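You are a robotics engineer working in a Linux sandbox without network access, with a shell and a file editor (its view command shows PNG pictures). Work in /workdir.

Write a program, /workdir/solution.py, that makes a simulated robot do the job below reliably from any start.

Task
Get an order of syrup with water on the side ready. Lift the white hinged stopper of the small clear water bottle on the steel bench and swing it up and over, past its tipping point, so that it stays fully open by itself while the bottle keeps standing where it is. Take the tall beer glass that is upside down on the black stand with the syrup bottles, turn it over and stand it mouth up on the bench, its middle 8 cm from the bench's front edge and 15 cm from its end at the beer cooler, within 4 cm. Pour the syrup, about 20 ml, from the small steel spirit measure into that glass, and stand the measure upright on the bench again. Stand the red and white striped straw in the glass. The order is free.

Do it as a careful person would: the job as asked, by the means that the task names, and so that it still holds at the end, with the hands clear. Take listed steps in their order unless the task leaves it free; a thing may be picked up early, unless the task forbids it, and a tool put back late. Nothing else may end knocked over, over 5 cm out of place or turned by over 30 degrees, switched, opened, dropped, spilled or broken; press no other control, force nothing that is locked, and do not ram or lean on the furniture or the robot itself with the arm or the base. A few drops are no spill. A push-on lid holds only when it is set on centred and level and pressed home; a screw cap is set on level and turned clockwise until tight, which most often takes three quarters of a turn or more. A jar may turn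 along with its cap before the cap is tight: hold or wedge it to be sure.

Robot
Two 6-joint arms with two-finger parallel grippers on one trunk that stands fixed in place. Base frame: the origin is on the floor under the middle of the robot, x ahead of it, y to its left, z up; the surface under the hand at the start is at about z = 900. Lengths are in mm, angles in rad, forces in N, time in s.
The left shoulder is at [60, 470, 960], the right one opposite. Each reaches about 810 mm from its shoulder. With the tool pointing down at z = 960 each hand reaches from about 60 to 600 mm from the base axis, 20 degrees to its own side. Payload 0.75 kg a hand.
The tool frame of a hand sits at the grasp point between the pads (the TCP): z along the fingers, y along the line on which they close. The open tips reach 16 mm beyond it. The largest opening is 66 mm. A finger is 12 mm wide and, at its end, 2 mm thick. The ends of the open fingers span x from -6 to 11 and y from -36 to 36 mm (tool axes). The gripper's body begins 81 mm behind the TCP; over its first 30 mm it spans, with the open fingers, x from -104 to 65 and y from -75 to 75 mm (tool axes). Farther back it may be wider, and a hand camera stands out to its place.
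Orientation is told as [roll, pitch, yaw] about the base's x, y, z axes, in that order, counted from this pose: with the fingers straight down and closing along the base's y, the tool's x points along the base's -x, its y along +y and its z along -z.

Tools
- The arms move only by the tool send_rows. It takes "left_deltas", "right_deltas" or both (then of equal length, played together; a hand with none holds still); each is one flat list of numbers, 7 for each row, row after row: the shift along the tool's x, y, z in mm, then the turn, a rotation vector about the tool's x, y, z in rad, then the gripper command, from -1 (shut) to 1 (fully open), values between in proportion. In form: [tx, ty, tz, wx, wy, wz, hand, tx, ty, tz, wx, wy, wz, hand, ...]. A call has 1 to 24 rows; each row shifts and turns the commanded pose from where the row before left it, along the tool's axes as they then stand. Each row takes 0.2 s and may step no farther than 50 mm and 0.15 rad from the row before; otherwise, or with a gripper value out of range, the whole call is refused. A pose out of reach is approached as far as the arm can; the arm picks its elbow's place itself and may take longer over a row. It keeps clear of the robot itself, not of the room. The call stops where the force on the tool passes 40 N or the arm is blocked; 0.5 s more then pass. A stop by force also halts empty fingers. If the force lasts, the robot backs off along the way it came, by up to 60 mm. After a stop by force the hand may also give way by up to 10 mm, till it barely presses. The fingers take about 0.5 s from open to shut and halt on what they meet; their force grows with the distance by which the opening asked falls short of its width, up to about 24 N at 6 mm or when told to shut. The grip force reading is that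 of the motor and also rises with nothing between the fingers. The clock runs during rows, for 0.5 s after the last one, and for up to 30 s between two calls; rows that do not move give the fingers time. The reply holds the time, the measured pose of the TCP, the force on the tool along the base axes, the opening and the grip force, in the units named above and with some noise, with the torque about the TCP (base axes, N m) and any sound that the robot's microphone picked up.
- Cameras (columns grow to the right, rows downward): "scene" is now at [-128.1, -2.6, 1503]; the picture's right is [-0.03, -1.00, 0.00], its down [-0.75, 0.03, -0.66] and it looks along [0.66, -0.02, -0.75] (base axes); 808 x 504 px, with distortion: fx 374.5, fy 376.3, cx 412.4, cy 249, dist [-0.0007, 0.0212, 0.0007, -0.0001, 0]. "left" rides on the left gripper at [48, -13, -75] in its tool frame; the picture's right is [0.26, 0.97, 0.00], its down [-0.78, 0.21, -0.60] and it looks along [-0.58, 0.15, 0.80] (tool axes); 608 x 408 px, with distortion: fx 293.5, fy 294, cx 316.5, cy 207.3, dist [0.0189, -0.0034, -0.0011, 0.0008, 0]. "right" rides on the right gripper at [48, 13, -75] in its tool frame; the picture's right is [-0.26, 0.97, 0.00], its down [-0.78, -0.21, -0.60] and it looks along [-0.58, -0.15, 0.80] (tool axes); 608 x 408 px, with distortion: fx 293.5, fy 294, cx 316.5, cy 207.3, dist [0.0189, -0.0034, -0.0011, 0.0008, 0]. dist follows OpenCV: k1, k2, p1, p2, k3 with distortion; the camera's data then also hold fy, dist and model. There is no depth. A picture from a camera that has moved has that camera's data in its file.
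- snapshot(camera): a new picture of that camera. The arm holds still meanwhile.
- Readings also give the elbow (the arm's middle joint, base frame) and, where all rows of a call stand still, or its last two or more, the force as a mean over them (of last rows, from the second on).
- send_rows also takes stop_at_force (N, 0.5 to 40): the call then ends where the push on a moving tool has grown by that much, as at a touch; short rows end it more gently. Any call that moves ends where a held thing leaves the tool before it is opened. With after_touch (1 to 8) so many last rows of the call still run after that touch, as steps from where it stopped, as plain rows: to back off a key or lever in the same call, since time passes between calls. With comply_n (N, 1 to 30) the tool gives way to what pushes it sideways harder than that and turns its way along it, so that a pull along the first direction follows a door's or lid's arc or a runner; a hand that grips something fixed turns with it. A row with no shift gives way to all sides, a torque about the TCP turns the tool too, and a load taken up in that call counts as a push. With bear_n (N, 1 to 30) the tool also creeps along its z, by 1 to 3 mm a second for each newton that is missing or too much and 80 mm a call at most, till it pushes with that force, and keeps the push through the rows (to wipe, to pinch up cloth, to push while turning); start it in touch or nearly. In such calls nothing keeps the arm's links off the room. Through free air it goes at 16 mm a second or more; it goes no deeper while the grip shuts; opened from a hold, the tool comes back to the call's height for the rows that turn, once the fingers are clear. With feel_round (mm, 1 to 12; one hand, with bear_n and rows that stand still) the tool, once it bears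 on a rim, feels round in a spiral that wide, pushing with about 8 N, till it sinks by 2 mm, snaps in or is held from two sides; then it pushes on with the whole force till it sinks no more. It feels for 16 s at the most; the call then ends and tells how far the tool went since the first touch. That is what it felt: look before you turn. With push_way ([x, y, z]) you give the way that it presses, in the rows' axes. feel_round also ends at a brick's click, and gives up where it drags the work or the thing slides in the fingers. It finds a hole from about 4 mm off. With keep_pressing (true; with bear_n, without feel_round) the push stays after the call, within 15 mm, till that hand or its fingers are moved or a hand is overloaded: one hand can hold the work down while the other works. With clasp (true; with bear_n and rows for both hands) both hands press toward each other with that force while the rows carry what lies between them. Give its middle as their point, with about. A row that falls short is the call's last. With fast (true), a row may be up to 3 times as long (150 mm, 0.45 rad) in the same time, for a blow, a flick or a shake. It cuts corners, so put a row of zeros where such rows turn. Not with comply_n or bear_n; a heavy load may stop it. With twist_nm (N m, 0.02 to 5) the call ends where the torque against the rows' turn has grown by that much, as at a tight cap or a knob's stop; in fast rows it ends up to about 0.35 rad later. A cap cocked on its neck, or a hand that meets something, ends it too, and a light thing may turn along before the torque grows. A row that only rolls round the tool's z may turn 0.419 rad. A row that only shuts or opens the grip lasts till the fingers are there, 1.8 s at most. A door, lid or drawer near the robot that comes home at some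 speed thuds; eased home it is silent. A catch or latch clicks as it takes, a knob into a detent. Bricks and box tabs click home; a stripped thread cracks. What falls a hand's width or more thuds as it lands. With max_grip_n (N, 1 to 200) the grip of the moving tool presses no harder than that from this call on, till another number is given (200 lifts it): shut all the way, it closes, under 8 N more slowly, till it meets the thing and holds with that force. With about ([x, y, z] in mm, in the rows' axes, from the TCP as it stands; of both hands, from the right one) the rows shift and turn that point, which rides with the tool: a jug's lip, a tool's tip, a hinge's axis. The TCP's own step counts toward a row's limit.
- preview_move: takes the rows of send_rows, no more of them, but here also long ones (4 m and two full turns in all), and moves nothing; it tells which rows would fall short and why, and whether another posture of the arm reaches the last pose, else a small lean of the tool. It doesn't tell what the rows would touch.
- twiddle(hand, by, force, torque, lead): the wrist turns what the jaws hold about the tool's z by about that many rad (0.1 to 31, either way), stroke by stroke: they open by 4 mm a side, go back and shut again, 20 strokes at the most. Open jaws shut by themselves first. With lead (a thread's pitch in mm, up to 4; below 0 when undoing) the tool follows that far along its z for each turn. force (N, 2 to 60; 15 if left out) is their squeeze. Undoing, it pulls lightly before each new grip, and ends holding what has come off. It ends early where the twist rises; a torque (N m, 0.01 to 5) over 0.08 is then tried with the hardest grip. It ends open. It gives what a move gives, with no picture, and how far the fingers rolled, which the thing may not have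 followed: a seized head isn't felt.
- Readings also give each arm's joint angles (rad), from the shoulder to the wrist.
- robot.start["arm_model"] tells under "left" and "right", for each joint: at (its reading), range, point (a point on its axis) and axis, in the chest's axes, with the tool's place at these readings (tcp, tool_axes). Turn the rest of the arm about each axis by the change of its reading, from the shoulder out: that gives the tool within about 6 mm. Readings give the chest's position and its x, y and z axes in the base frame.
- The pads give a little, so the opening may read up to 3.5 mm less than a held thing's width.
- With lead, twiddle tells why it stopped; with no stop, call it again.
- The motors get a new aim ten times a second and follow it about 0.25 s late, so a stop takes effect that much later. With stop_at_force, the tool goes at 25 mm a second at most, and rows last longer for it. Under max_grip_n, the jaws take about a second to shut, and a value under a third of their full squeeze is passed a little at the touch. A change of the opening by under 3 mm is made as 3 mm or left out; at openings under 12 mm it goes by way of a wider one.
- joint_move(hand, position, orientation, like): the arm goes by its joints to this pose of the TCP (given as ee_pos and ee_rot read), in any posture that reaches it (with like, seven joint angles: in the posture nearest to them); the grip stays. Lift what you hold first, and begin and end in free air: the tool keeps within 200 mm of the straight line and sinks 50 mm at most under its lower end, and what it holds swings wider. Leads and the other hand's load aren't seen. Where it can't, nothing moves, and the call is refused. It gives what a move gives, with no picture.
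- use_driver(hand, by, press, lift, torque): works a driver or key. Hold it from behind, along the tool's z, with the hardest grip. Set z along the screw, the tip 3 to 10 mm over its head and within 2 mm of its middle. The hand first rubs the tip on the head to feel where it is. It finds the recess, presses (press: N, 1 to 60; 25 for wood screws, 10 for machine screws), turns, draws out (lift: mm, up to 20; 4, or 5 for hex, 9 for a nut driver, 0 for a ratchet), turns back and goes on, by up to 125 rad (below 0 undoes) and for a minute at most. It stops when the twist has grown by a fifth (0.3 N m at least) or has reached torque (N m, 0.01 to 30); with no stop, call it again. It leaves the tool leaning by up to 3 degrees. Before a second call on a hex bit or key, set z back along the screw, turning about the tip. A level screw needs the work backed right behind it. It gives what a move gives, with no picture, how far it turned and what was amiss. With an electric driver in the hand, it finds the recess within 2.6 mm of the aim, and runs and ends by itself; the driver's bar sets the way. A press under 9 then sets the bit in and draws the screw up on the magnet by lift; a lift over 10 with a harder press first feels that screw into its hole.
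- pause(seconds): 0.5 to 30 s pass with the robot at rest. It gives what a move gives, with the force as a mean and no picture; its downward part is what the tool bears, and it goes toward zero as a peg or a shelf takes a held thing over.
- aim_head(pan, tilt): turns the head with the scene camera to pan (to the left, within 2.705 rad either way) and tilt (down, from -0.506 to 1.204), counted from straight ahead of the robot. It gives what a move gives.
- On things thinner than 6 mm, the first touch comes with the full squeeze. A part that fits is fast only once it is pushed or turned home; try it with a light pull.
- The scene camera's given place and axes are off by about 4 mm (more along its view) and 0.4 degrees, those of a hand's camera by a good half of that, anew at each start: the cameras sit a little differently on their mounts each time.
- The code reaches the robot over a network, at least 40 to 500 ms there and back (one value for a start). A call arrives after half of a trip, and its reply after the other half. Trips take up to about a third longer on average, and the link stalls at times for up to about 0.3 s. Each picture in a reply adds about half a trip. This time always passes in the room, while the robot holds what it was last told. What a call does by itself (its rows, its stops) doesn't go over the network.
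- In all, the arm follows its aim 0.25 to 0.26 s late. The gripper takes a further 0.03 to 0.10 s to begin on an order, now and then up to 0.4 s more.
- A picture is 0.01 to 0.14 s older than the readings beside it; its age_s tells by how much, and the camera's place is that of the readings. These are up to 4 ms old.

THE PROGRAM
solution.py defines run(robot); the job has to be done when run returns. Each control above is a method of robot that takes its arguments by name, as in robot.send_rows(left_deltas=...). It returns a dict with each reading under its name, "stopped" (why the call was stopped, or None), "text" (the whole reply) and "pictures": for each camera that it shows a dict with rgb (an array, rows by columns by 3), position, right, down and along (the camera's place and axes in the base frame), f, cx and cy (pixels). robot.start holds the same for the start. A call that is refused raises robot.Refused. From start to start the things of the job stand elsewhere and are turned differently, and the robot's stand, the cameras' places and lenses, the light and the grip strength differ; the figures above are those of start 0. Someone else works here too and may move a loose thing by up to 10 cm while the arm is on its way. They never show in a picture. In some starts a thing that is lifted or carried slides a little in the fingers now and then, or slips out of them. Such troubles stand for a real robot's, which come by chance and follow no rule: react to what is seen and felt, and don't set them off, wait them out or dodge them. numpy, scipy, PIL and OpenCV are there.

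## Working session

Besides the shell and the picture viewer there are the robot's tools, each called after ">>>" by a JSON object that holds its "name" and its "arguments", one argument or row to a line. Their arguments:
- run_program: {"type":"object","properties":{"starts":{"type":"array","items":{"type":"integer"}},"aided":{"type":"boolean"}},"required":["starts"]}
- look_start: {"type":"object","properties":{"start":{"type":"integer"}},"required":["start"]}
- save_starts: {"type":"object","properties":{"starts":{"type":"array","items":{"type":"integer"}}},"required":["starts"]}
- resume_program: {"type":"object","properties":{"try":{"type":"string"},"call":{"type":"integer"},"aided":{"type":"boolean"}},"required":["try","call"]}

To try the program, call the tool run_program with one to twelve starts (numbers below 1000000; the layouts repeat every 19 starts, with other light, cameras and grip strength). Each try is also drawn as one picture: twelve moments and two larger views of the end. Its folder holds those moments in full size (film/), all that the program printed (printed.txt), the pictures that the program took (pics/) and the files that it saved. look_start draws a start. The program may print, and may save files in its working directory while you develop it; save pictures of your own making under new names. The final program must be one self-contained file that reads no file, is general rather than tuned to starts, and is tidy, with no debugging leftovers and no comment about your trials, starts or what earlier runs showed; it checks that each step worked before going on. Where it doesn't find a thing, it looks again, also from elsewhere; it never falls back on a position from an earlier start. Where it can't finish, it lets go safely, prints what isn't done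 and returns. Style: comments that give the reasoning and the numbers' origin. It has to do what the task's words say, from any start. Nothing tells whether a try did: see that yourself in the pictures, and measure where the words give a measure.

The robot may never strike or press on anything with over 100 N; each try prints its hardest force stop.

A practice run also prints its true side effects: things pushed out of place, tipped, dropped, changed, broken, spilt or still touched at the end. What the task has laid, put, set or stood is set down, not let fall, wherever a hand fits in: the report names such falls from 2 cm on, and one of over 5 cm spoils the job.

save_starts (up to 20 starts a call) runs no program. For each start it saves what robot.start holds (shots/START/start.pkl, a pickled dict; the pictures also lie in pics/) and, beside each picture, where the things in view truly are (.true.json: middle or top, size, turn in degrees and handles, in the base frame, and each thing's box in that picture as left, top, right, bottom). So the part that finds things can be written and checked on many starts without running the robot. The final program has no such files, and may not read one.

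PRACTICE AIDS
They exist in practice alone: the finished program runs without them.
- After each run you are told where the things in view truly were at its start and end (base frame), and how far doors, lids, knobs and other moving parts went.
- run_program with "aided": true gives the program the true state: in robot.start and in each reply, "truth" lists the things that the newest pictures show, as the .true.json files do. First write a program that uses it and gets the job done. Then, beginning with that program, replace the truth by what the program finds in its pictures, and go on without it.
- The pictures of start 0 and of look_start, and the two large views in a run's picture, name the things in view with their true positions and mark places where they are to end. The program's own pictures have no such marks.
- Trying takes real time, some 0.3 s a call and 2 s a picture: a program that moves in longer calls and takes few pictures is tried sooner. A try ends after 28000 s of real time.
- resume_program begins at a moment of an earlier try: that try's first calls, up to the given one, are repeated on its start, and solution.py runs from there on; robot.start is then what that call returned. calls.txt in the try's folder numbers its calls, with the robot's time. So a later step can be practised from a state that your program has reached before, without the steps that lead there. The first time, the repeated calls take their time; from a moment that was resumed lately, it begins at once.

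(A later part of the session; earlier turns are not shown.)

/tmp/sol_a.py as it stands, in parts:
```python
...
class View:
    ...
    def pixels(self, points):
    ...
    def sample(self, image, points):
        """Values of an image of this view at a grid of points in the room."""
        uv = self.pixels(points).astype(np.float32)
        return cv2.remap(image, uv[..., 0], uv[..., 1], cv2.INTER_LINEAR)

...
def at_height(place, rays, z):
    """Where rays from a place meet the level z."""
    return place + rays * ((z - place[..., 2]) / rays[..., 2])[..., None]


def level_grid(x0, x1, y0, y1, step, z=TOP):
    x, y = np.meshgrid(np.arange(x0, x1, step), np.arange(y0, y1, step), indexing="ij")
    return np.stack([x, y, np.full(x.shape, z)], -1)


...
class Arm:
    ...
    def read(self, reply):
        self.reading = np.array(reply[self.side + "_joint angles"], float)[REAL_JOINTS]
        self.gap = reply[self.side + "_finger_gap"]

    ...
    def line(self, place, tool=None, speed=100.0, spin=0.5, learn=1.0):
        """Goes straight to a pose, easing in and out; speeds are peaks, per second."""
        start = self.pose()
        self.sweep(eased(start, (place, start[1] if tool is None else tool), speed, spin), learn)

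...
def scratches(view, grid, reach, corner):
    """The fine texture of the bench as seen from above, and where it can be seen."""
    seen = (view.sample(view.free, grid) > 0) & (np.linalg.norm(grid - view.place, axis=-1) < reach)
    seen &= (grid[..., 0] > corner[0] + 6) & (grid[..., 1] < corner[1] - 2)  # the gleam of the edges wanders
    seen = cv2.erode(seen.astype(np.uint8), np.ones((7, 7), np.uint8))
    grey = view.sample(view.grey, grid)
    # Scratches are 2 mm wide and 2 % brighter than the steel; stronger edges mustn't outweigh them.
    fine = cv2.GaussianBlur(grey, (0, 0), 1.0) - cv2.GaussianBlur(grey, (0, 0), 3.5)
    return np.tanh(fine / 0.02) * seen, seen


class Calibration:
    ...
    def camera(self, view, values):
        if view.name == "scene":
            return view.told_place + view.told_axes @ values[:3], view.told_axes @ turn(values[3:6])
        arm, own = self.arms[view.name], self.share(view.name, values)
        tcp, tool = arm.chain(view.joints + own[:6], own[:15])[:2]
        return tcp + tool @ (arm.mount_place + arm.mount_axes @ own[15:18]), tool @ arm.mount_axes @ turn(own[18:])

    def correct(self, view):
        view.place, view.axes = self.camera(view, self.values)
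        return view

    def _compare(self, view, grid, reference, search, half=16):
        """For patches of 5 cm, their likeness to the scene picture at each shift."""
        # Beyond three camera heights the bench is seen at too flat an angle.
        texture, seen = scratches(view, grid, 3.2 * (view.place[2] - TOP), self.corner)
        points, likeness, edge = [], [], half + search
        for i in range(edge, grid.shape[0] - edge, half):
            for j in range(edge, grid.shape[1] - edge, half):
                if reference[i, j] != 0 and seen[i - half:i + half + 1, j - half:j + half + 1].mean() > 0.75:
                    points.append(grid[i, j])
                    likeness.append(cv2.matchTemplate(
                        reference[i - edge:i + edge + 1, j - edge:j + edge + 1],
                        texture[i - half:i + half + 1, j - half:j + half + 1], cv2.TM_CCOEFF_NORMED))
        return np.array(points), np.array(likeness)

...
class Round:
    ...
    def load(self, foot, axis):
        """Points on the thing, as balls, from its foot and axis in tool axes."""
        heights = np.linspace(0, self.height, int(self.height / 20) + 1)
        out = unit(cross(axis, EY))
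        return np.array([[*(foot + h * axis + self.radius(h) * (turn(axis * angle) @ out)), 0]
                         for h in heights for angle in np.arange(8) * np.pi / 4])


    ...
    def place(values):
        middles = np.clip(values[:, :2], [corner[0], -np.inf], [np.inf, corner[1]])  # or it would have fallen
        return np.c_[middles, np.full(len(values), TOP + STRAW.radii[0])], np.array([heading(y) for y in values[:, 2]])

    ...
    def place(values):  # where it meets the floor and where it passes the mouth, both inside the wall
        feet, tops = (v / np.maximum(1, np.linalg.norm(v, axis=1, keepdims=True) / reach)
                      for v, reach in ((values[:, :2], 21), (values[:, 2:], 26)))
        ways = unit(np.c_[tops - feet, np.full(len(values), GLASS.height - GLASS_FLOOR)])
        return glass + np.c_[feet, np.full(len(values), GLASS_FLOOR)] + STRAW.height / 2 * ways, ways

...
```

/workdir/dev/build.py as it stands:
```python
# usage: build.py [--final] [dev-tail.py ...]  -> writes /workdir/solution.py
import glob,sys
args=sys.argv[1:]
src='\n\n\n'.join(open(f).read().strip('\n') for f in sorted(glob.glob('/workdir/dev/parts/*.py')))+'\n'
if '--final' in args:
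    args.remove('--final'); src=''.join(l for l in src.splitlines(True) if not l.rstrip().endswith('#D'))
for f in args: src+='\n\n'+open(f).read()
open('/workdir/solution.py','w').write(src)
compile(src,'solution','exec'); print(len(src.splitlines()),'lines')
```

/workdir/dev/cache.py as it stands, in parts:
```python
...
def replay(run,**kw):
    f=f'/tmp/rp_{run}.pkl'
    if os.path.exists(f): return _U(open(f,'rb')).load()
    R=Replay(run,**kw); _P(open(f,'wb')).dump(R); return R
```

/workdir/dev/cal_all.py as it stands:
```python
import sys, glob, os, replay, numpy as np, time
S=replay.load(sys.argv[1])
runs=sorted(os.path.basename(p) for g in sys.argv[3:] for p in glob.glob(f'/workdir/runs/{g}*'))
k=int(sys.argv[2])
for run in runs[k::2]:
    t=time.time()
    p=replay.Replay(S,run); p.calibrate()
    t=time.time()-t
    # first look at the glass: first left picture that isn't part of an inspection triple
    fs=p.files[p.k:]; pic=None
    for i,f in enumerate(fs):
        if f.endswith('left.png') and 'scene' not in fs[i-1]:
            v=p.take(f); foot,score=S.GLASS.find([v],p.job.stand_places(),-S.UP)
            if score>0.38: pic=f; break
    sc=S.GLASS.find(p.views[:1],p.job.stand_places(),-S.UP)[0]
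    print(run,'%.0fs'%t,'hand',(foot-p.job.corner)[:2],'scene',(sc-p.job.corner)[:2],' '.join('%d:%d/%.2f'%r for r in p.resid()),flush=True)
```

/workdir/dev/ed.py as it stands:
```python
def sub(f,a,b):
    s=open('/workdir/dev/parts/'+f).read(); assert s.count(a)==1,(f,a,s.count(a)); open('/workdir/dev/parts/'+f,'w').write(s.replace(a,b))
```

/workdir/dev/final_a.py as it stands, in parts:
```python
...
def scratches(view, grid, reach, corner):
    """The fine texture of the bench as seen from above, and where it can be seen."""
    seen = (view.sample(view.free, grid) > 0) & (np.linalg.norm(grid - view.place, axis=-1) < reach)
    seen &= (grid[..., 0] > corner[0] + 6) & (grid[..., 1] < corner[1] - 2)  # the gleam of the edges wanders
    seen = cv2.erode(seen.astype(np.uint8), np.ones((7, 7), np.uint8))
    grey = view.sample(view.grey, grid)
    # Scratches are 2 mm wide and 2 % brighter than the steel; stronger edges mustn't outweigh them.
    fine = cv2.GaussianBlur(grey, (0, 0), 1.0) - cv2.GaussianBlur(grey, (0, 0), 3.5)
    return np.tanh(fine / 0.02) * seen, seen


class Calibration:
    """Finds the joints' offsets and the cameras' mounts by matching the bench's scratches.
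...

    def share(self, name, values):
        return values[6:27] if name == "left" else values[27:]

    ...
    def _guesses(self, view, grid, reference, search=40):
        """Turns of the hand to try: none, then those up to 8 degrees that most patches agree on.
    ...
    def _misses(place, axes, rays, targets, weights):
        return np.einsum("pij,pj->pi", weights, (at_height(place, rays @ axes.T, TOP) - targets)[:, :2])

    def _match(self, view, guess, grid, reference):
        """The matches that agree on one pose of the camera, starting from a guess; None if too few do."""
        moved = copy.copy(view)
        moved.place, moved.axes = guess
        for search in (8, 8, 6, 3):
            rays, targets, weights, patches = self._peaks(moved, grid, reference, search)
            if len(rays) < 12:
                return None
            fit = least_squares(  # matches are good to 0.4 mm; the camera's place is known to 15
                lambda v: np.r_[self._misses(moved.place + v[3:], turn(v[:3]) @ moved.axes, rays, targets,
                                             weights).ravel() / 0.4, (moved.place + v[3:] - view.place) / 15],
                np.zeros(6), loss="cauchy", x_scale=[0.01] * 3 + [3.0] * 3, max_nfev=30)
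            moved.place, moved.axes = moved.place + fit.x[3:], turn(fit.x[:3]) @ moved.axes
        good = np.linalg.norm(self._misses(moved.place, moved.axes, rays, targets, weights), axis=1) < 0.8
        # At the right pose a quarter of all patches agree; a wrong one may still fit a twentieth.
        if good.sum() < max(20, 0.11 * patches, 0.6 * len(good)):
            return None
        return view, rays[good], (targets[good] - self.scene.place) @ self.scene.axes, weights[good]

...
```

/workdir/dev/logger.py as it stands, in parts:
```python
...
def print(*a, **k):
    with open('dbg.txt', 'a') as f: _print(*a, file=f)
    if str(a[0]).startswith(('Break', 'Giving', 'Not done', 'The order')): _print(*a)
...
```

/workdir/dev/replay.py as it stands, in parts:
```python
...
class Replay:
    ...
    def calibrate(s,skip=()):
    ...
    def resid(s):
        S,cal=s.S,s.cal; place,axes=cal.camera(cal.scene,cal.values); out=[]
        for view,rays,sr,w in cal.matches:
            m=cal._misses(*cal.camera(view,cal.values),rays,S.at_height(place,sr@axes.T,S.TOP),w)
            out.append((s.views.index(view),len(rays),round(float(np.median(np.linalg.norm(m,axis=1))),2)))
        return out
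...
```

View /workdir/pics/a.png

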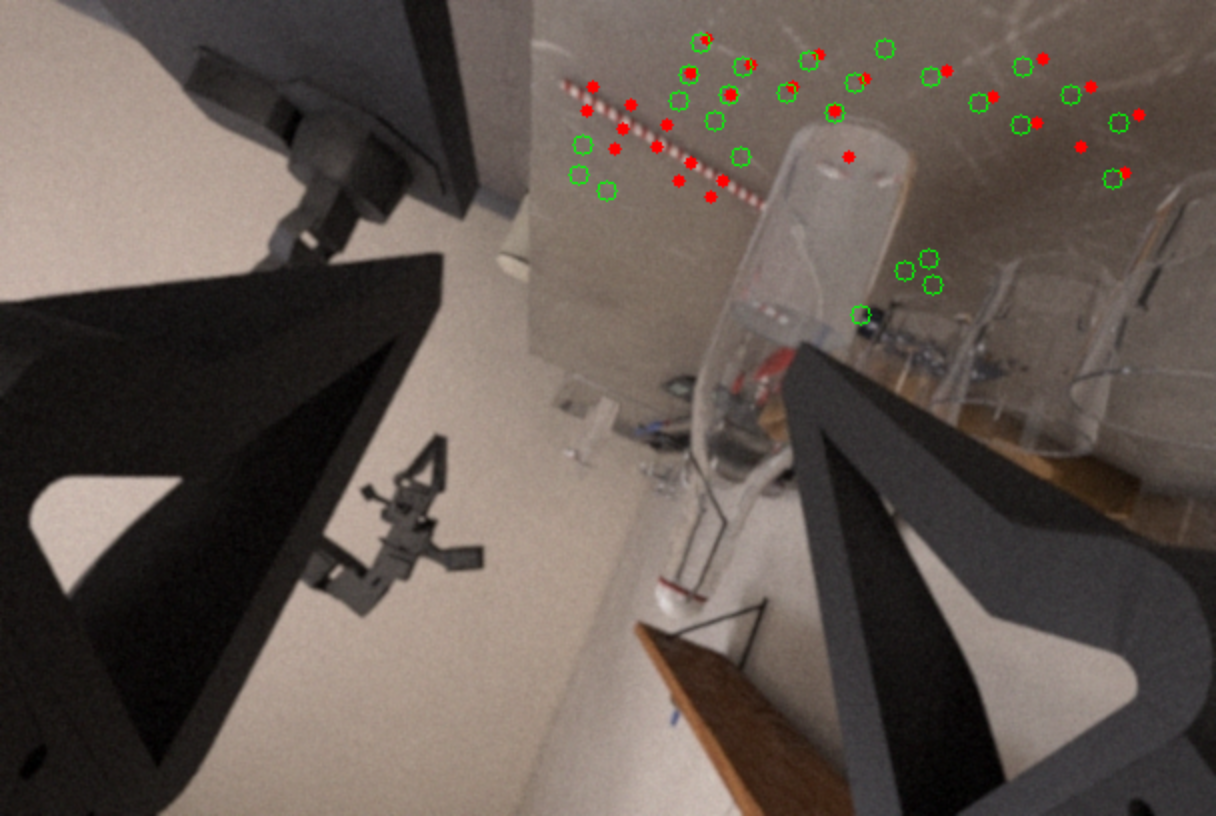

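```bash
cd /workdir/dev; cat parts/d_straw.py; cat > t.py <<'EOF'
import replay, numpy as np, cv2
S=replay.load('/tmp/sol_a.py')
ims=[]
for run in ('026_start152','027_start158','028_start177','028_start167'):
    p=replay.Replay(S,run); p.calibrate()
    m=p.cal.matches[0]
    q=replay.Replay(S,run); q.calibrate((1,))
    cal=q.cal; place,axes=cal.camera(cal.scene,cal.values)
    view,rays,sr,w=m
    cp,ca=cal.camera(view,cal.values)
    t=S.at_height(place,sr@axes.T,S.TOP); h=S.at_height(cp,rays@ca.T,S.TOP)
    v=cal.correct(q.views[1]); im=v.rgb.copy()
    for a,b in zip(v.pixels(h),v.pixels(t)):
        cv2.line(im,tuple(int(k) for k in a),tuple(int(k) for k in a+3*(b-a)),(255,0,0),1); cv2.circle(im,tuple(int(k) for k in a),1,(0,255,0),-1)
    ims.append(im); print(run,q.resid(), np.median(h-t,0))
    import json; print(json.load(open(q.files[1].replace('.png','.json')))['age_s'])
cv2.imwrite('/workdir/pics/a.png',np.vstack([np.hstack(ims[:2]),np.hstack(ims[2:])])[...,::-1])
EOF
python3 t.py; head -8 ../runs/026_start152/calls.txt
```

```text
def redness(view):
    """Red and blue beyond green, as a share of the picture's brightness. Warm light doesn't count."""
    if "red" not in view.fields:
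        rgb, free = cv2.GaussianBlur(view.rgb.astype(np.float32) + 1, (0, 0), 0.6), view.free > 0
        rgb /= np.median(rgb[free] / rgb[free][:, 1:2], axis=0)  # the colour cast
        view.fields["red"] = rgb @ np.float32([1, -2, 1]) / np.percentile(rgb[free][:, 1], 70).astype(np.float32)
    return view.fields["red"]


def pinkness(ridge, red):
    """From 0 to 1. The stripes blur to a ridge of 0.05 (in glare) to 0.3; plain red has 0.8 and more."""
    return np.clip(np.tanh(ridge / 0.06), 0, 1) * np.clip(4 - 5 * red, 0, 1)


def straw_scores(views, middles, ways):
    """How much of each of these straight straws shows as a thin pink line (0 to 1)."""
    points = middles[:, None] + np.arange(-97.5, 98, 3)[:, None] * ways[:, None]
    total = count = 0
    for view in views:
        aside = unit(cross(middles - view.place, ways))[:, None]
        # Three steps along are one stripe; three steps across are the straw's width.
        red = [uniform_filter1d(view.sample(redness(view), points + k * aside), 3) for k in (-8, -2, 0, 2, 8)]
        seen, middle = view.sample(view.free, points), sum(red[1:4]) / 3
        total += pinkness(middle - np.maximum(red[0], red[4]), middle) * seen
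        count += seen
    # A stretch that no picture shows counts a little against a guess.
    return (total / np.maximum(count, 1)).mean(1) / (0.3 + 0.7 * (count > 0).mean(1))


def fit_straw(views, place, starts, steps):
    """Refines the best of the starts; place turns a list of such values into middles and ways."""
    starts = np.array(starts, float)
    first = starts[straw_scores(views, *place(starts)).argmax()]
    best, score = climb(lambda values: straw_scores(views, *place(values[None]))[0], first, steps)
    middles, ways = place(best[None])
    return middles[0], ways[0], score


def find_lying_straw(views, corner):
    """The middle and direction of the straw on the bench (it may overhang), and the match's score."""
    grid = level_grid(corner[0] - 100, corner[0] + 390, corner[1] - 900, corner[1] + 40, 2.0, TOP + STRAW.radii[0])
    pink = 0
    for view in views:
        red = cv2.GaussianBlur(view.sample(redness(view), grid), (0, 0), 1.0)
        ridge = red - cv2.morphologyEx(red, cv2.MORPH_OPEN, np.ones((9, 9)))  # what is under 18 mm wide
        pink += pinkness(ridge, red) * view.sample(view.free, grid)
    starts = []  # for each direction, the best place for a line of the straw's length: 99 cells of 2 mm
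    for yaw in np.arange(0, 180, 1.5):
        reach = np.rint(49 * heading(yaw)[1::-1]).astype(int)
        line = cv2.line(np.zeros((99, 99), np.float32), (49 - reach).tolist(), (49 + reach).tolist(), 1.0)
        match = cv2.filter2D(pink, -1, line, borderType=cv2.BORDER_CONSTANT)[50:-50, 50:-50]
        starts.append([*grid[50:-50, 50:-50][np.unravel_index(match.argmax(), match.shape)][:2], yaw])

    def place(values):
        middles = np.clip(values[:, :2], [corner[0], -np.inf], [np.inf, corner[1]])  # or it would have fallen
        return np.c_[middles, np.full(len(values), TOP + STRAW.radii[0])], np.array([heading(y) for y in values[:, 2]])

    return fit_straw(views, place, starts, [3, 3, 1])


def find_standing_straw(views, glass):
    """The middle and direction of a straw that stands in the glass, and the match's score."""
    def place(values):  # where it meets the floor and where it passes the mouth, both inside the wall
        feet, tops = (v / np.maximum(1, np.linalg.norm(v, axis=1, keepdims=True) / reach)
                      for v, reach in ((values[:, :2], 21), (values[:, 2:], 26)))
        ways = unit(np.c_[tops - feet, np.full(len(values), GLASS.height - GLASS_FLOOR)])
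        return glass + np.c_[feet, np.full(len(values), GLASS_FLOOR)] + STRAW.height / 2 * ways, ways

    feet = [(0, 0)] + [radius * heading(yaw)[:2] for radius in (10, 19) for yaw in range(0, 360, 30)]
    starts = [(*foot, *23 * heading(yaw)[:2]) for foot in feet for yaw in range(0, 360, 10)]
    return fit_straw(views, place, starts, [3] * 4)


def find_held_straw(views, foot, axis, tool):
    """The foot and axis near these of a straw between the pads, and the match's score."""
    def place(values):  # its slide along and across itself, and its turn about the tool's y
        axes = np.array([turn(np.radians(angle) * tool[:, 1]) @ axis for angle in values[:, 2]])
        grips = foot + STRAW.grip * axis + values[:, :1] * axes + values[:, 1:2] * cross(tool[:, 1], axes)
        return grips - (STRAW.grip - STRAW.height / 2) * axes, axes

    starts = list(product((-15, 0, 15), range(-12, 13, 3), range(-45, 46)))
    middle, axis, score = fit_straw(views, place, starts, [5, 2, 1])
    return middle - STRAW.height / 2 * axis, axis, score


def syrup_shade(view, glass):
    """How much darker the bottom of the glass is than the bench around it, on a log scale."""
    ring = np.array([heading(yaw) for yaw in range(0, 360, 10)])
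    pool = glass + (GLASS_FLOOR + 8) * UP + np.arange(3, 16, 3)[:, None, None] * ring
    return np.median(view.sample(view.grey, glass + 40 * ring[None])) - np.median(view.sample(view.grey, pool))
026_start152 [(2, 132, 0.22), (3, 78, 0.25), (4, 140, 0.26), (5, 93, 0.17), (6, 253, 0.26), (7, 106, 0.2), (8, 81, 0.25), (9, 127, 0.21), (10, 203, 0.26), (11, 67, 0.23)] [-1.5  3.2  0. ]
0.021
027_start158 [(2, 104, 0.26), (3, 69, 0.27), (4, 136, 0.24), (5, 72, 0.27), (6, 225, 0.29), (7, 79, 0.27), (8, 49, 0.35), (9, 103, 0.27), (10, 168, 0.29), (11, 32, 0.24)] [-3.7  8.6  0. ]
0.03
028_start177 [(2, 77, 0.29), (3, 58, 0.23), (4, 79, 0.32), (5, 77, 0.25), (6, 170, 0.31), (7, 121, 0.25), (8, 84, 0.25), (9, 142, 0.27), (10, 228, 0.29), (11, 38, 0.29)] [-2.4  4.1  0. ]
0.025
028_start167 [(2, 156, 0.22), (3, 92, 0.19), (4, 147, 0.24), (5, 84, 0.2), (6, 253, 0.23), (7, 112, 0.2), (8, 71, 0.23), (9, 137, 0.2), (10, 216, 0.2), (11, 73, 0.24)] [-2.5  3.4  0. ]
0.024
1 1.2 s aim_head
2 1.4 s snapshot
3 3.0 s joint_move
4 8.2 s send_rows
5 8.4 s snapshot
6 14.8 s send_rows
7 15.0 s snapshot
8 20.4 s send_rows
```

View /workdir/pics/a.png

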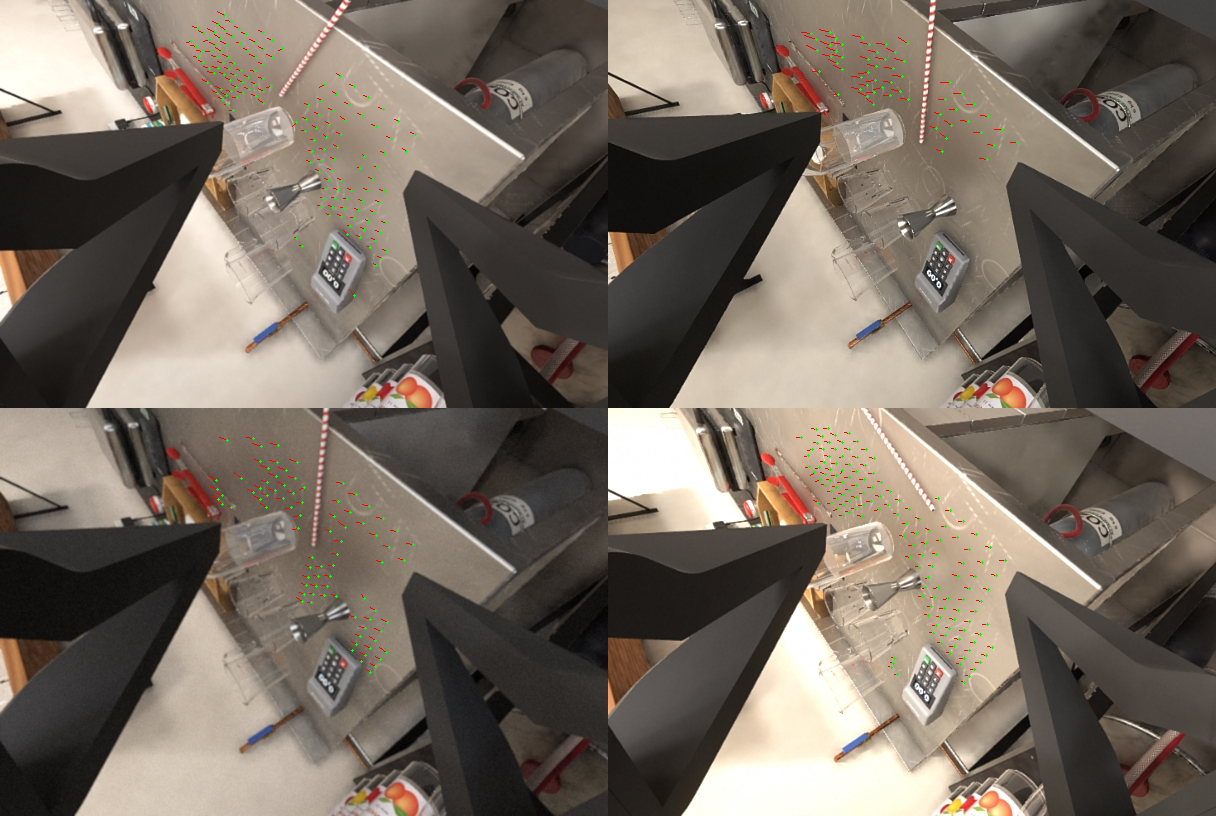

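```bash
cd /workdir/dev; cat > t.py <<'EOF'
import replay, numpy as np, cv2
S=replay.load('/tmp/sol_a.py')
rows=[]
for run in ('028_start174','028_start167','028_start171'):
    q=replay.Replay(S,run); q.calibrate((3,))
    cal=q.cal; x,y=cal.corner[:2]
    grid=S.level_grid(x-10,x+400,y-620,y+10,S.CELL)
    row=[]
    for k in (0,3,6,10):
        v=cal.correct(q.views[k])
        tex,seen=S.scratches(v,grid,1300 if k==0 else 3.2*(v.place[2]-900),cal.corner)
        grey=v.sample(v.grey,grid)
        fine=cv2.GaussianBlur(grey,(0,0),1.0)-cv2.GaussianBlur(grey,(0,0),3.5)
        rms=np.sqrt(cv2.GaussianBlur(fine**2,(0,0),3))
        im=np.dstack([tex*100+128]*3)
        im[...,0]+=80*(rms>0.035)*seen; im[...,2]-=80*(rms>0.05)*seen
        row.append(np.clip(im,0,255).astype(np.uint8)[::-1,::-1])
    rows.append(np.hstack(row))
cv2.imwrite('/workdir/pics/a.png',np.vstack(rows)[...,::-1])
EOF
python3 t.py
```

```text
(no output)
```

View /workdir/pics/a.png

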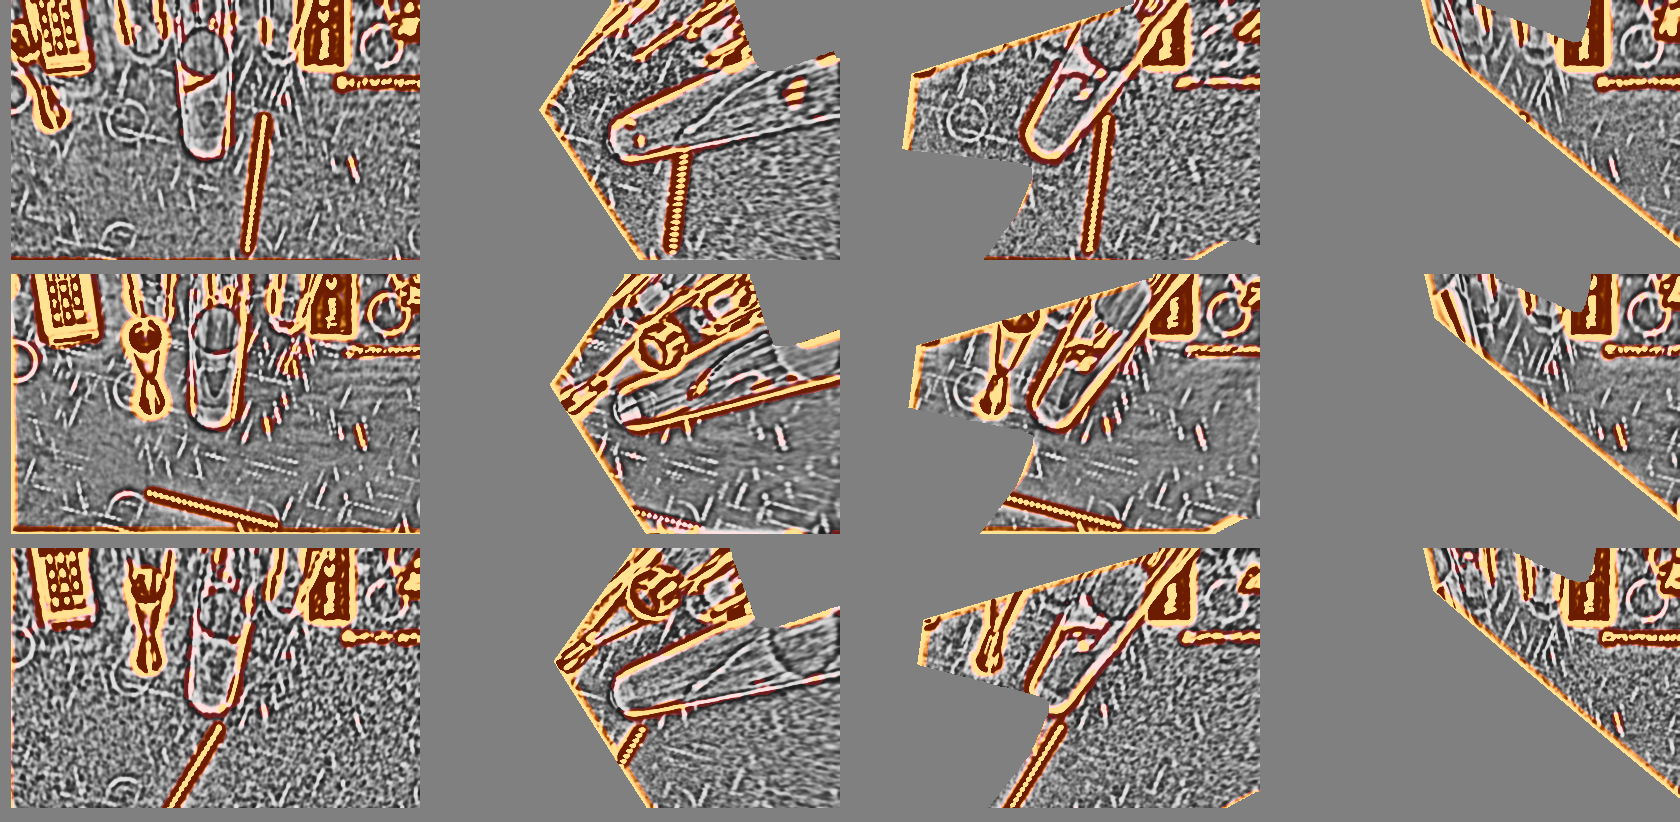

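```bash
cd /workdir/dev; python3 - <<'EOF'
s=open('/tmp/sol_a.py').read()
old="    return np.tanh(fine / 0.02) * seen, seen\n"
assert old in s
A=s.replace(old,"    calm = cv2.GaussianBlur(fine * fine, (0, 0), 3.0) < 0.045 ** 2\n    return np.tanh(fine / 0.02) * seen * calm, seen\n")
B=s.replace(old,"    seen &= cv2.GaussianBlur(fine * fine, (0, 0), 3.0) < 0.045 ** 2\n"+old).replace(".mean() > 0.75",".mean() > 0.6")
open('/tmp/sol_A.py','w').write(A); open('/tmp/sol_B.py','w').write(B)
EOF
export OMP_NUM_THREADS=1 OPENBLAS_NUM_THREADS=1; sed -i 's/runs\[k::2\]/(runs if k<0 else runs[k::2])/' cal_all.py; python3 cal_all.py /tmp/sol_A.py -1 026 027 028 > /tmp/cA.txt & python3 cal_all.py /tmp/sol_B.py -1 026 027 028 > /tmp/cB.txt; wait; cat /tmp/cA.txt; echo; cat /tmp/cB.txt
```

```text
026_start142 9s hand [272.1 159.2] scene [275.9 163.4] 1:129/0.47 2:128/0.39 3:47/0.28 4:140/0.26 5:93/0.25 6:238/0.31 7:120/0.22 8:79/0.25 9:125/0.20 10:235/0.23 11:59/0.22
026_start143 9s hand [271.  162.2] scene [270.7 161.9] 1:106/0.35 2:109/0.32 3:45/0.23 4:130/0.27 5:80/0.23 6:177/0.27 7:53/0.21 8:35/0.25 9:69/0.21 10:91/0.28 11:35/0.24
026_start144 9s hand [273.3 162.7] scene [274.4 163.4] 1:131/0.26 2:128/0.27 3:80/0.21 4:165/0.31 5:86/0.25 6:233/0.28 7:103/0.26 8:80/0.23 9:100/0.20 10:180/0.21 11:48/0.22
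026_start145 9s hand [276.3 159.7] scene [278.9 162.6] 1:90/0.29 2:93/0.25 3:47/0.26 4:94/0.30 5:75/0.24 6:166/0.31 7:89/0.21 8:43/0.23 9:76/0.24 10:229/0.27 11:62/0.25
026_start146 8s hand [277.7 158.8] scene [279.6 161.1] 1:55/0.30 2:77/0.28 3:26/0.36 4:51/0.30 5:63/0.23 6:87/0.26 7:50/0.19 8:45/0.23 9:69/0.25 10:128/0.27 11:28/0.18
026_start147 9s hand [270.2 164.8] scene [268.7 163. ] 1:135/0.28 2:132/0.25 3:77/0.19 4:142/0.24 5:101/0.22 6:242/0.27 7:98/0.21 8:76/0.27 9:121/0.23 10:204/0.23 11:72/0.22
026_start148 8s hand [277.8 161.2] scene [278.1 163. ] 1:78/0.32 2:78/0.28 3:45/0.24 4:96/0.25 5:69/0.34 6:134/0.26 7:75/0.23 8:62/0.26 9:86/0.23 10:134/0.20 11:28/0.20
026_start149 8s hand [275.5 161.5] scene [276.7 162.3] 1:154/0.24 2:158/0.25 3:85/0.21 4:142/0.26 5:94/0.26 6:255/0.27 7:109/0.22 8:83/0.25 9:116/0.22 10:182/0.23 11:68/0.21
026_start150 8s hand [277.7 161.8] scene [276.3 161.9] 1:76/0.28 2:82/0.24 3:30/0.30 4:72/0.25 5:57/0.24 6:99/0.26 7:79/0.27 8:51/0.23 9:75/0.19 10:157/0.27 11:28/0.19
026_start151 8s hand [272.5 162.6] scene [273.6 164.1] 1:121/0.27 2:98/0.21 3:62/0.21 4:116/0.27 5:81/0.23 6:186/0.29 7:103/0.26 8:69/0.20 9:118/0.20 10:207/0.24 11:57/0.30
026_start152 9s hand [276.6 158.5] scene [278.1 162.6] 1:159/0.89 2:154/0.33 3:83/0.31 4:147/0.30 5:106/0.32 6:279/0.33 7:114/0.20 8:95/0.23 9:116/0.21 10:180/0.23 11:74/0.22
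026_start153 9s hand [274.7 161.8] scene [275.1 163. ] 1:102/0.30 2:121/0.29 3:60/0.24 4:109/0.25 5:74/0.23 6:183/0.24 7:80/0.27 8:51/0.24 9:92/0.24 10:163/0.25 11:48/0.24
027_start154 10s hand [275.5 161.9] scene [276.6 163.7] 1:152/0.29 2:162/0.21 3:95/0.20 4:169/0.25 5:88/0.23 6:264/0.22 7:92/0.24 8:63/0.20 9:102/0.21 10:158/0.22 11:40/0.24
027_start155 9s hand [277. 160.] scene [275.1 159.6] 1:124/0.26 2:140/0.30 3:67/0.25 4:134/0.27 5:84/0.25 6:247/0.28 7:101/0.25 8:83/0.27 9:104/0.21 10:219/0.29 11:64/0.26
027_start156 8s hand [274.4 158.9] scene [275.9 161.1] 1:99/0.31 2:102/0.29 3:48/0.24 4:120/0.29 5:78/0.24 6:203/0.33 7:85/0.23 8:59/0.32 9:84/0.27 10:180/0.27 11:34/0.19
027_start157 9s hand [273.6 162.6] scene [273.6 161.9] 1:118/0.27 2:116/0.30 3:50/0.30 4:110/0.34 5:89/0.25 6:209/0.28 7:99/0.20 8:57/0.25 9:103/0.25 10:213/0.24 11:50/0.23
027_start158 9s hand [274.8 161.2] scene [275.5 162.6] 1:116/0.91 2:118/0.37 3:73/0.27 4:145/0.31 5:87/0.29 6:231/0.47 7:86/0.27 8:62/0.27 9:87/0.19 10:145/0.27 11:43/0.25
027_start159 10s hand [270.2 160.3] scene [271.8 163. ] 1:113/0.28 2:104/0.23 3:52/0.24 4:117/0.26 5:77/0.23 6:203/0.26 7:56/0.22 8:37/0.22 9:70/0.19 10:141/0.25
027_start160 9s hand [266.1 161.1] scene [269.1 164.5] 1:147/0.34 2:137/0.24 3:62/0.23 4:132/0.20 5:81/0.21 6:251/0.24 7:122/0.29 8:68/0.22 9:126/0.21 10:186/0.24 11:56/0.20
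027_start161 8s hand [270.6 159.2] scene [274.  163.4] 1:93/0.44 2:76/0.30 3:28/0.24 4:60/0.20 5:77/0.36 6:110/0.27 7:114/0.17 8:79/0.23 9:118/0.19 10:203/0.19 11:49/0.16
027_start162 9s hand [268.8 161.2] scene [271. 163.] 1:142/0.34 2:135/0.29 3:84/0.21 4:160/0.26 5:82/0.23 6:249/0.32 7:107/0.26 8:56/0.24 9:107/0.24 10:185/0.22 11:59/0.24
027_start163 9s hand [272.9 161.2] scene [275.1 163.4] 1:116/0.28 2:98/0.27 3:54/0.29 4:133/0.29 5:87/0.25 6:178/0.24 7:90/0.23 8:61/0.30 9:95/0.20 10:192/0.23 11:48/0.16
027_start164 9s hand [276.6 161.1] scene [277. 163.] 1:81/0.26 2:86/0.28 3:42/0.22 4:86/0.24 5:77/0.22 6:134/0.23 7:113/0.22 8:74/0.25 9:116/0.21 10:206/0.21 11:68/0.21
027_start165 8s hand [276.6 158.8] scene [279.3 161.9] 1:150/0.34 2:143/0.28 3:76/0.27 4:156/0.26 5:96/0.26 6:273/0.29 7:103/0.26 8:53/0.21 9:97/0.22 10:199/0.28 11:50/0.29
028_start166 10s hand [270.6 161.8] scene [271.3 162.2] 1:168/0.30 2:185/0.26 3:93/0.25 4:162/0.24 5:101/0.20 6:254/0.26 7:88/0.23 8:72/0.27 9:100/0.22 10:136/0.24 11:38/0.20
028_start167 9s hand [275.9 158.9] scene [278.2 163.8] 1:149/0.56 2:160/0.31 3:99/0.23 4:142/0.20 5:90/0.25 6:255/0.29 7:119/0.20 8:76/0.18 9:121/0.16 10:173/0.18 11:74/0.22
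028_start168 10s hand [275.5 161.9] scene [272.8 160.7] 1:96/0.28 2:101/0.28 3:52/0.24 4:102/0.22 5:83/0.24 6:146/0.25 7:96/0.23 8:58/0.27 9:99/0.25 10:197/0.23 11:70/0.24
028_start169 9s hand [275.1 160.3] scene [275.9 162.3] 1:87/0.30 2:85/0.21 3:47/0.23 4:85/0.26 5:74/0.25 6:130/0.26 7:107/0.25 8:80/0.23 9:98/0.20 10:171/0.24 11:56/0.21
028_start170 10s hand [271.  160.4] scene [272.5 163. ] 1:131/0.30 2:109/0.22 3:72/0.20 4:123/0.27 5:90/0.23 6:217/0.25 7:113/0.24 8:80/0.21 9:118/0.24 10:209/0.23 11:69/0.24
028_start171 13s hand [279.3 161.2] scene [278.9 161.9] 1:59/0.30 2:55/0.28 4:48/0.28 5:63/0.31 6:57/0.34 7:38/0.25 8:38/0.26 9:49/0.20 10:102/0.23 11:35/0.26
028_start172 10s hand [274.7 161.8] scene [273.6 161.9] 1:124/0.31 2:128/0.28 3:77/0.25 4:152/0.28 5:84/0.26 6:247/0.26 7:98/0.24 8:61/0.25 9:100/0.24 10:176/0.26 11:56/0.24
028_start173 10s hand [275.1 159.6] scene [277.  162.3] 1:137/0.28 2:131/0.24 3:86/0.25 4:146/0.28 5:78/0.27 6:256/0.27 7:132/0.20 8:82/0.22 9:113/0.20 10:206/0.21 11:58/0.22
028_start174 10s hand [277.  160.4] scene [278.5 163. ] 1:57/0.28 2:71/0.31 3:30/0.28 4:56/0.29 5:66/0.34 6:67/0.29 7:93/0.23 8:76/0.27 9:108/0.23 10:169/0.23 11:54/0.28
028_start175 10s hand [276.2 160.3] scene [277.4 161.9] 1:133/0.24 2:143/0.24 3:79/0.19 4:166/0.25 5:88/0.22 6:258/0.25 7:111/0.18 8:82/0.24 9:104/0.19 10:176/0.26 11:47/0.17
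028_start176 10s hand [274.8 162.3] scene [275.9 163. ] 1:145/0.24 2:139/0.26 3:72/0.21 4:134/0.26 5:97/0.20 6:260/0.28 7:136/0.21 8:74/0.24 9:117/0.19 10:219/0.22 11:62/0.17
028_start177 11s hand [273.2 158.8] scene [276.2 163. ] 1:94/0.75 2:87/0.29 3:61/0.23 4:92/0.32 5:85/0.32 6:157/0.43 7:117/0.27 8:84/0.23 9:124/0.21 10:208/0.28 11:48/0.24

026_start142 9s hand [272.1 159.2] scene [275.5 163.4] 1:151/0.49 2:129/0.38 3:54/0.27 4:156/0.27 5:106/0.27 6:259/0.30 7:123/0.21 8:86/0.26 9:117/0.21 10:236/0.24 11:72/0.23
026_start143 9s hand [271.  162.2] scene [270.7 161.9] 1:121/0.35 2:101/0.31 3:42/0.22 4:152/0.27 5:86/0.24 6:186/0.29 7:52/0.21 8:45/0.23 9:66/0.21 10:100/0.28 11:38/0.26
026_start144 9s hand [273.3 162.7] scene [274.8 163.4] 1:145/0.28 2:122/0.26 3:88/0.24 4:193/0.32 5:97/0.24 6:254/0.27 7:104/0.24 8:97/0.25 9:94/0.20 10:186/0.22 11:53/0.21
026_start145 9s hand [276.3 159.7] scene [278.9 162.6] 1:102/0.28 2:90/0.27 3:50/0.29 4:109/0.30 5:86/0.25 6:181/0.30 7:85/0.21 8:51/0.24 9:70/0.22 10:239/0.27 11:72/0.24
026_start146 8s hand [277.  158.1] scene [279.2 161.1] 1:66/0.29 2:78/0.28 3:23/0.30 4:47/0.25 5:66/0.28 6:84/0.28 7:45/0.18 8:38/0.26 9:62/0.23 10:125/0.27 11:24/0.20
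026_start147 9s hand [270.2 164.8] scene [268.7 162.6] 1:148/0.29 2:126/0.25 3:81/0.21 4:163/0.26 5:116/0.22 6:251/0.26 7:93/0.21 8:92/0.27 9:109/0.23 10:209/0.23 11:84/0.22
026_start148 7s hand [278.5 160.4] scene [278.9 162.3] 1:90/0.33 2:78/0.26 3:49/0.25 4:101/0.25 5:71/0.33 6:136/0.27 7:75/0.23 8:60/0.26 9:85/0.25 10:142/0.21 11:28/0.20
026_start149 8s hand [275.1 161.1] scene [276.6 162.6] 1:168/0.25 2:155/0.23 3:90/0.22 4:158/0.27 5:95/0.26 6:250/0.28 7:108/0.22 8:86/0.26 9:113/0.22 10:186/0.25 11:72/0.23
026_start150 8s hand [277.7 161.8] scene [275.9 161.5] 1:87/0.26 2:75/0.23 3:35/0.28 4:85/0.28 5:61/0.27 6:109/0.28 7:84/0.26 8:58/0.22 9:74/0.19 10:161/0.27 11:33/0.21
026_start151 8s hand [272.5 162.6] scene [273.6 164.1] 1:130/0.26 2:90/0.19 3:65/0.22 4:130/0.28 5:87/0.22 6:187/0.28 7:103/0.26 8:79/0.21 9:113/0.20 10:207/0.23 11:62/0.29
026_start152 9s hand [276.6 158.5] scene [278.1 162.2] 1:175/0.91 2:150/0.33 3:90/0.31 4:170/0.31 5:116/0.34 6:291/0.35 7:118/0.20 8:109/0.23 9:113/0.22 10:177/0.23 11:77/0.23
026_start153 8s hand [275.1 161.5] scene [275.2 161.9] 1:111/0.31 2:114/0.29 3:64/0.25 4:125/0.27 5:74/0.23 6:193/0.25 7:79/0.26 8:49/0.26 9:87/0.25 10:166/0.26 11:48/0.24
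027_start154 9s hand [275.5 161.1] scene [276.6 163. ] 1:159/0.30 2:151/0.23 3:94/0.21 4:194/0.24 5:100/0.21 6:277/0.23 7:91/0.24 8:77/0.23 9:99/0.20 10:165/0.22 11:48/0.23
027_start155 9s hand [277. 160.] scene [275.1 159.6] 1:134/0.26 2:139/0.29 3:74/0.25 4:157/0.27 5:89/0.26 6:268/0.29 7:106/0.24 8:81/0.27 9:101/0.20 10:231/0.29 11:66/0.27
027_start156 8s hand [274.4 158.9] scene [275.9 161.1] 1:112/0.29 2:97/0.31 3:53/0.25 4:136/0.29 5:87/0.26 6:222/0.33 7:85/0.24 8:67/0.29 9:82/0.28 10:179/0.27 11:39/0.19
027_start157 9s hand [273.6 162.6] scene [274.  161.9] 1:129/0.30 2:110/0.27 3:48/0.34 4:125/0.31 5:102/0.25 6:223/0.30 7:107/0.21 8:55/0.24 9:96/0.24 10:215/0.25 11:56/0.23
027_start158 9s hand [275.1 161.1] scene [275.1 161.9] 1:120/0.92 2:105/0.37 3:68/0.28 4:148/0.30 5:80/0.29 6:236/0.49 7:86/0.27 8:61/0.25 9:89/0.22 10:140/0.27 11:34/0.25
027_start159 8s hand [271.  161.1] scene [272.2 163.4] 1:129/0.28 2:98/0.22 3:63/0.30 4:142/0.30 5:86/0.23 6:223/0.27 7:59/0.26 8:44/0.24 9:65/0.19 10:148/0.25 11:26/0.25
027_start160 9s hand [266.1 161.1] scene [269.1 164.9] 1:157/0.35 2:125/0.23 3:69/0.24 4:154/0.21 5:102/0.22 6:250/0.24 7:122/0.29 8:79/0.23 9:121/0.21 10:186/0.25 11:63/0.20
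027_start161 8s hand [270.3 157.8] scene [273.6 162.6] 1:112/0.45 2:75/0.30 3:34/0.22 4:69/0.21 5:92/0.37 6:113/0.27 7:118/0.17 8:89/0.23 9:109/0.19 10:196/0.18 11:62/0.17
027_start162 9s hand [268.8 161.2] scene [271. 163.] 1:155/0.33 2:132/0.28 3:86/0.24 4:177/0.26 5:91/0.23 6:252/0.31 7:108/0.26 8:69/0.18 9:102/0.24 10:186/0.22 11:67/0.24
027_start163 9s hand [272.9 161.2] scene [275.5 163.4] 1:129/0.27 2:95/0.27 3:60/0.27 4:158/0.29 5:93/0.24 6:198/0.25 7:96/0.23 8:70/0.29 9:93/0.22 10:197/0.22 11:51/0.18
027_start164 9s hand [276.2 160.3] scene [277. 163.] 1:94/0.26 2:85/0.26 3:48/0.22 4:102/0.23 5:82/0.22 6:148/0.23 7:113/0.22 8:87/0.26 9:112/0.21 10:202/0.20 11:76/0.19
027_start165 8s hand [276.6 158.8] scene [278.9 161.9] 1:164/0.34 2:134/0.28 3:78/0.28 4:170/0.29 5:95/0.26 6:276/0.28 7:102/0.25 8:50/0.21 9:92/0.22 10:204/0.28 11:46/0.29
028_start166 9s hand [270.6 161.8] scene [271.3 162.6] 1:185/0.28 2:171/0.26 3:96/0.26 4:182/0.25 5:117/0.20 6:262/0.26 7:96/0.25 8:76/0.27 9:89/0.21 10:132/0.23 11:36/0.19
028_start167 8s hand [275.9 158.9] scene [278.2 163.8] 1:166/0.58 2:156/0.32 3:98/0.23 4:145/0.18 5:86/0.26 6:252/0.29 7:120/0.20 8:74/0.18 9:116/0.15 10:174/0.18 11:73/0.22
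028_start168 9s hand [277.  162.6] scene [274.4 161.1] 1:106/0.27 2:96/0.26 3:53/0.24 4:114/0.24 5:83/0.25 6:160/0.24 7:96/0.22 8:63/0.26 9:92/0.24 10:199/0.23 11:71/0.23
028_start169 8s hand [275.1 160.7] scene [275.8 162.6] 1:101/0.29 2:84/0.22 3:46/0.23 4:94/0.24 5:75/0.26 6:134/0.26 7:109/0.25 8:85/0.24 9:96/0.20 10:178/0.23 11:60/0.22
028_start170 9s hand [270.6 160. ] scene [272.9 163.4] 1:139/0.30 2:104/0.22 3:75/0.19 4:135/0.28 5:106/0.25 6:228/0.25 7:111/0.24 8:87/0.20 9:108/0.24 10:209/0.24 11:82/0.23
028_start171 9s hand [279.2 160.7] scene [279.6 162.6] 1:68/0.43 2:60/0.34 3:25/0.35 4:60/0.26 5:73/0.33 6:63/0.34 7:44/0.26 8:51/0.27 9:48/0.21 10:101/0.21 11:40/0.24
028_start172 10s hand [275.1 162.2] scene [273.6 161.5] 1:130/0.32 2:120/0.30 3:81/0.26 4:172/0.29 5:91/0.26 6:254/0.25 7:99/0.25 8:70/0.26 9:94/0.24 10:185/0.25 11:65/0.23
028_start173 9s hand [275.2 159.7] scene [277.  162.6] 1:146/0.29 2:122/0.25 3:89/0.26 4:163/0.26 5:85/0.27 6:260/0.27 7:131/0.21 8:94/0.22 9:116/0.20 10:210/0.21 11:63/0.20
028_start174 10s hand [277.  160.4] scene [278.1 162.6] 1:64/0.26 2:71/0.29 3:30/0.26 4:60/0.28 5:77/0.33 6:70/0.29 7:101/0.22 8:82/0.26 9:99/0.25 10:167/0.23 11:54/0.29
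028_start175 9s hand [276.2 160.3] scene [277.  161.9] 1:148/0.24 2:138/0.25 3:85/0.22 4:186/0.25 5:95/0.23 6:271/0.24 7:112/0.19 8:84/0.24 9:100/0.20 10:178/0.26 11:49/0.18
028_start176 9s hand [274.4 161.9] scene [275.9 163. ] 1:154/0.25 2:130/0.26 3:69/0.21 4:148/0.28 5:96/0.20 6:266/0.28 7:134/0.21 8:67/0.23 9:113/0.20 10:213/0.22 11:57/0.18
028_start177 10s hand [273.3 158.2] scene [276.2 162.2] 1:100/0.74 2:84/0.32 3:64/0.23 4:104/0.33 5:85/0.35 6:162/0.45 7:116/0.27 8:84/0.25 9:125/0.22 10:213/0.28 11:43/0.26
```

```bash
cd /workdir/dev; python3 - <<'EOF'
from ed import sub
sub('c_calib.py','''    # Scratches are 2 mm wide and 2 % brighter than the steel; stronger edges mustn't outweigh them.
    fine = cv2.GaussianBlur(grey, (0, 0), 1.0) - cv2.GaussianBlur(grey, (0, 0), 3.5)
''','''    # Scratches are 2 mm wide and 2 % brighter than the steel. Anything much stronger is a thing on
    # the bench, which would match at a wrong place: above all the straw, one stripe off.
    fine = cv2.GaussianBlur(grey, (0, 0), 1.0) - cv2.GaussianBlur(grey, (0, 0), 3.5)
    seen &= cv2.GaussianBlur(fine * fine, (0, 0), 3.0) < 0.045 ** 2
''')
sub('c_calib.py','.mean() > 0.75','.mean() > 0.6')
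EOF
python3 build.py --final; cp ../solution.py /tmp/sol_b.py; cp final_a.py ../solution.py
cat > t.py <<'EOF'
import sys, glob, os, replay, numpy as np
src=open('/tmp/sol_b.py').read().replace("if good.sum() < max(20, 0.11 * patches, 0.6 * len(good)):","self.stat = good.sum(), len(good), patches\n        if good.sum() < self.least:")
src=src.replace("    def share(self","    least = 20\n    def share(self")
k=int(sys.argv[1]); open(f'/tmp/sol_t{k}.py','w').write(src)
S=replay.load(f'/tmp/sol_t{k}.py'); S0=replay.load('/tmp/sol_b.py')
for run in ['028_start174','028_start171','026_start146','026_start148','026_start150','027_start161','026_start143','028_start177','028_start166','027_start159'][k::2]:
    p=replay.Replay(S,run); S.Calibration.least=20; p.calibrate(); cal=p.cal; S.Calibration.least=1
    x,y=cal.corner[:2]; grid=S.level_grid(x-80,x+560,y-1150,y+80,S.CELL); ref=S.scratches(cal.scene,grid,1300,cal.corner)[0]
    out=[]
    for v in p.views[1:]:
        cal.correct(v); wrong=(0,0,0,0); right=(0,0,0)
        for g in cal._guesses(v,grid,ref):
            m=cal._match(v,g,grid,ref)
            if m:
                t=S.at_height(cal.scene.place,m[2]@cal.scene.axes.T,S.TOP); h=S.at_height(v.place,m[1]@v.axes.T,S.TOP)
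                d=np.linalg.norm(np.einsum('pij,pj->pi',m[3],(h-t)[:,:2]),axis=1)
                if (d>2.5).mean()>0.2: wrong=max(wrong,(*map(int,cal.stat),int((d>2.5).sum())))
                else: right=max(right,tuple(map(int,cal.stat)))
        out.append(f'{right[0]}/{right[2]}'+(f' W{wrong}' if wrong[0] else ''))
    print(run,' | '.join(out),flush=True)
EOF
export OMP_NUM_THREADS=1 OPENBLAS_NUM_THREADS=1; python3 t.py 0 > /tmp/w0.txt & python3 t.py 1 > /tmp/w1.txt; wait; cat /tmp/w0.txt /tmp/w1.txt
```

```text
1868 lines
028_start174 70/327 | 75/360 | 29/196 | 65/255 | 74/228 | 70/430 | 98/158 | 79/272 | 101/227 | 169/305 | 54/119
026_start146 68/308 | 74/370 | 22/182 | 48/219 | 66/214 | 88/396 | 49/150 | 39/221 | 64/201 | 126/309 | 25/102
026_start150 82/279 | 76/309 | 35/167 | 87/229 | 63/182 | 113/354 | 88/176 | 61/231 | 77/209 | 159/329 | 33/106
026_start143 117/272 | 95/322 | 50/192 | 154/258 | 84/195 | 190/382 | 57/180 | 44/265 | 72/229 | 100/357 | 39/116
028_start166 188/264 | 169/313 | 99/191 | 179/207 | 107/172 | 262/340 | 93/138 | 70/214 | 90/193 | 135/261 | 36/106
028_start171 69/291 | 59/293 | 23/182 | 56/216 | 72/212 | 63/363 | 39/152 | 47/241 | 55/207 | 99/287 | 41/109
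026_start148 84/245 | 77/315 | 48/171 | 106/213 | 68/173 | 143/330 | 74/168 | 60/243 | 82/219 | 142/288 | 28/88
027_start161 110/259 | 78/307 | 32/166 | 67/210 | 89/194 | 114/366 | 115/146 | 87/189 | 110/173 | 195/272 | 62/106
028_start177 94/300 | 81/326 | 63/202 | 103/238 | 84/197 | 161/395 | 122/204 | 83/253 | 126/233 | 206/344 | 43/95
027_start159 128/295 | 91/311 | 66/166 | 148/239 | 88/209 | 224/385 | 64/179 | 43/200 | 65/185 | 144/311 | 27/95
```

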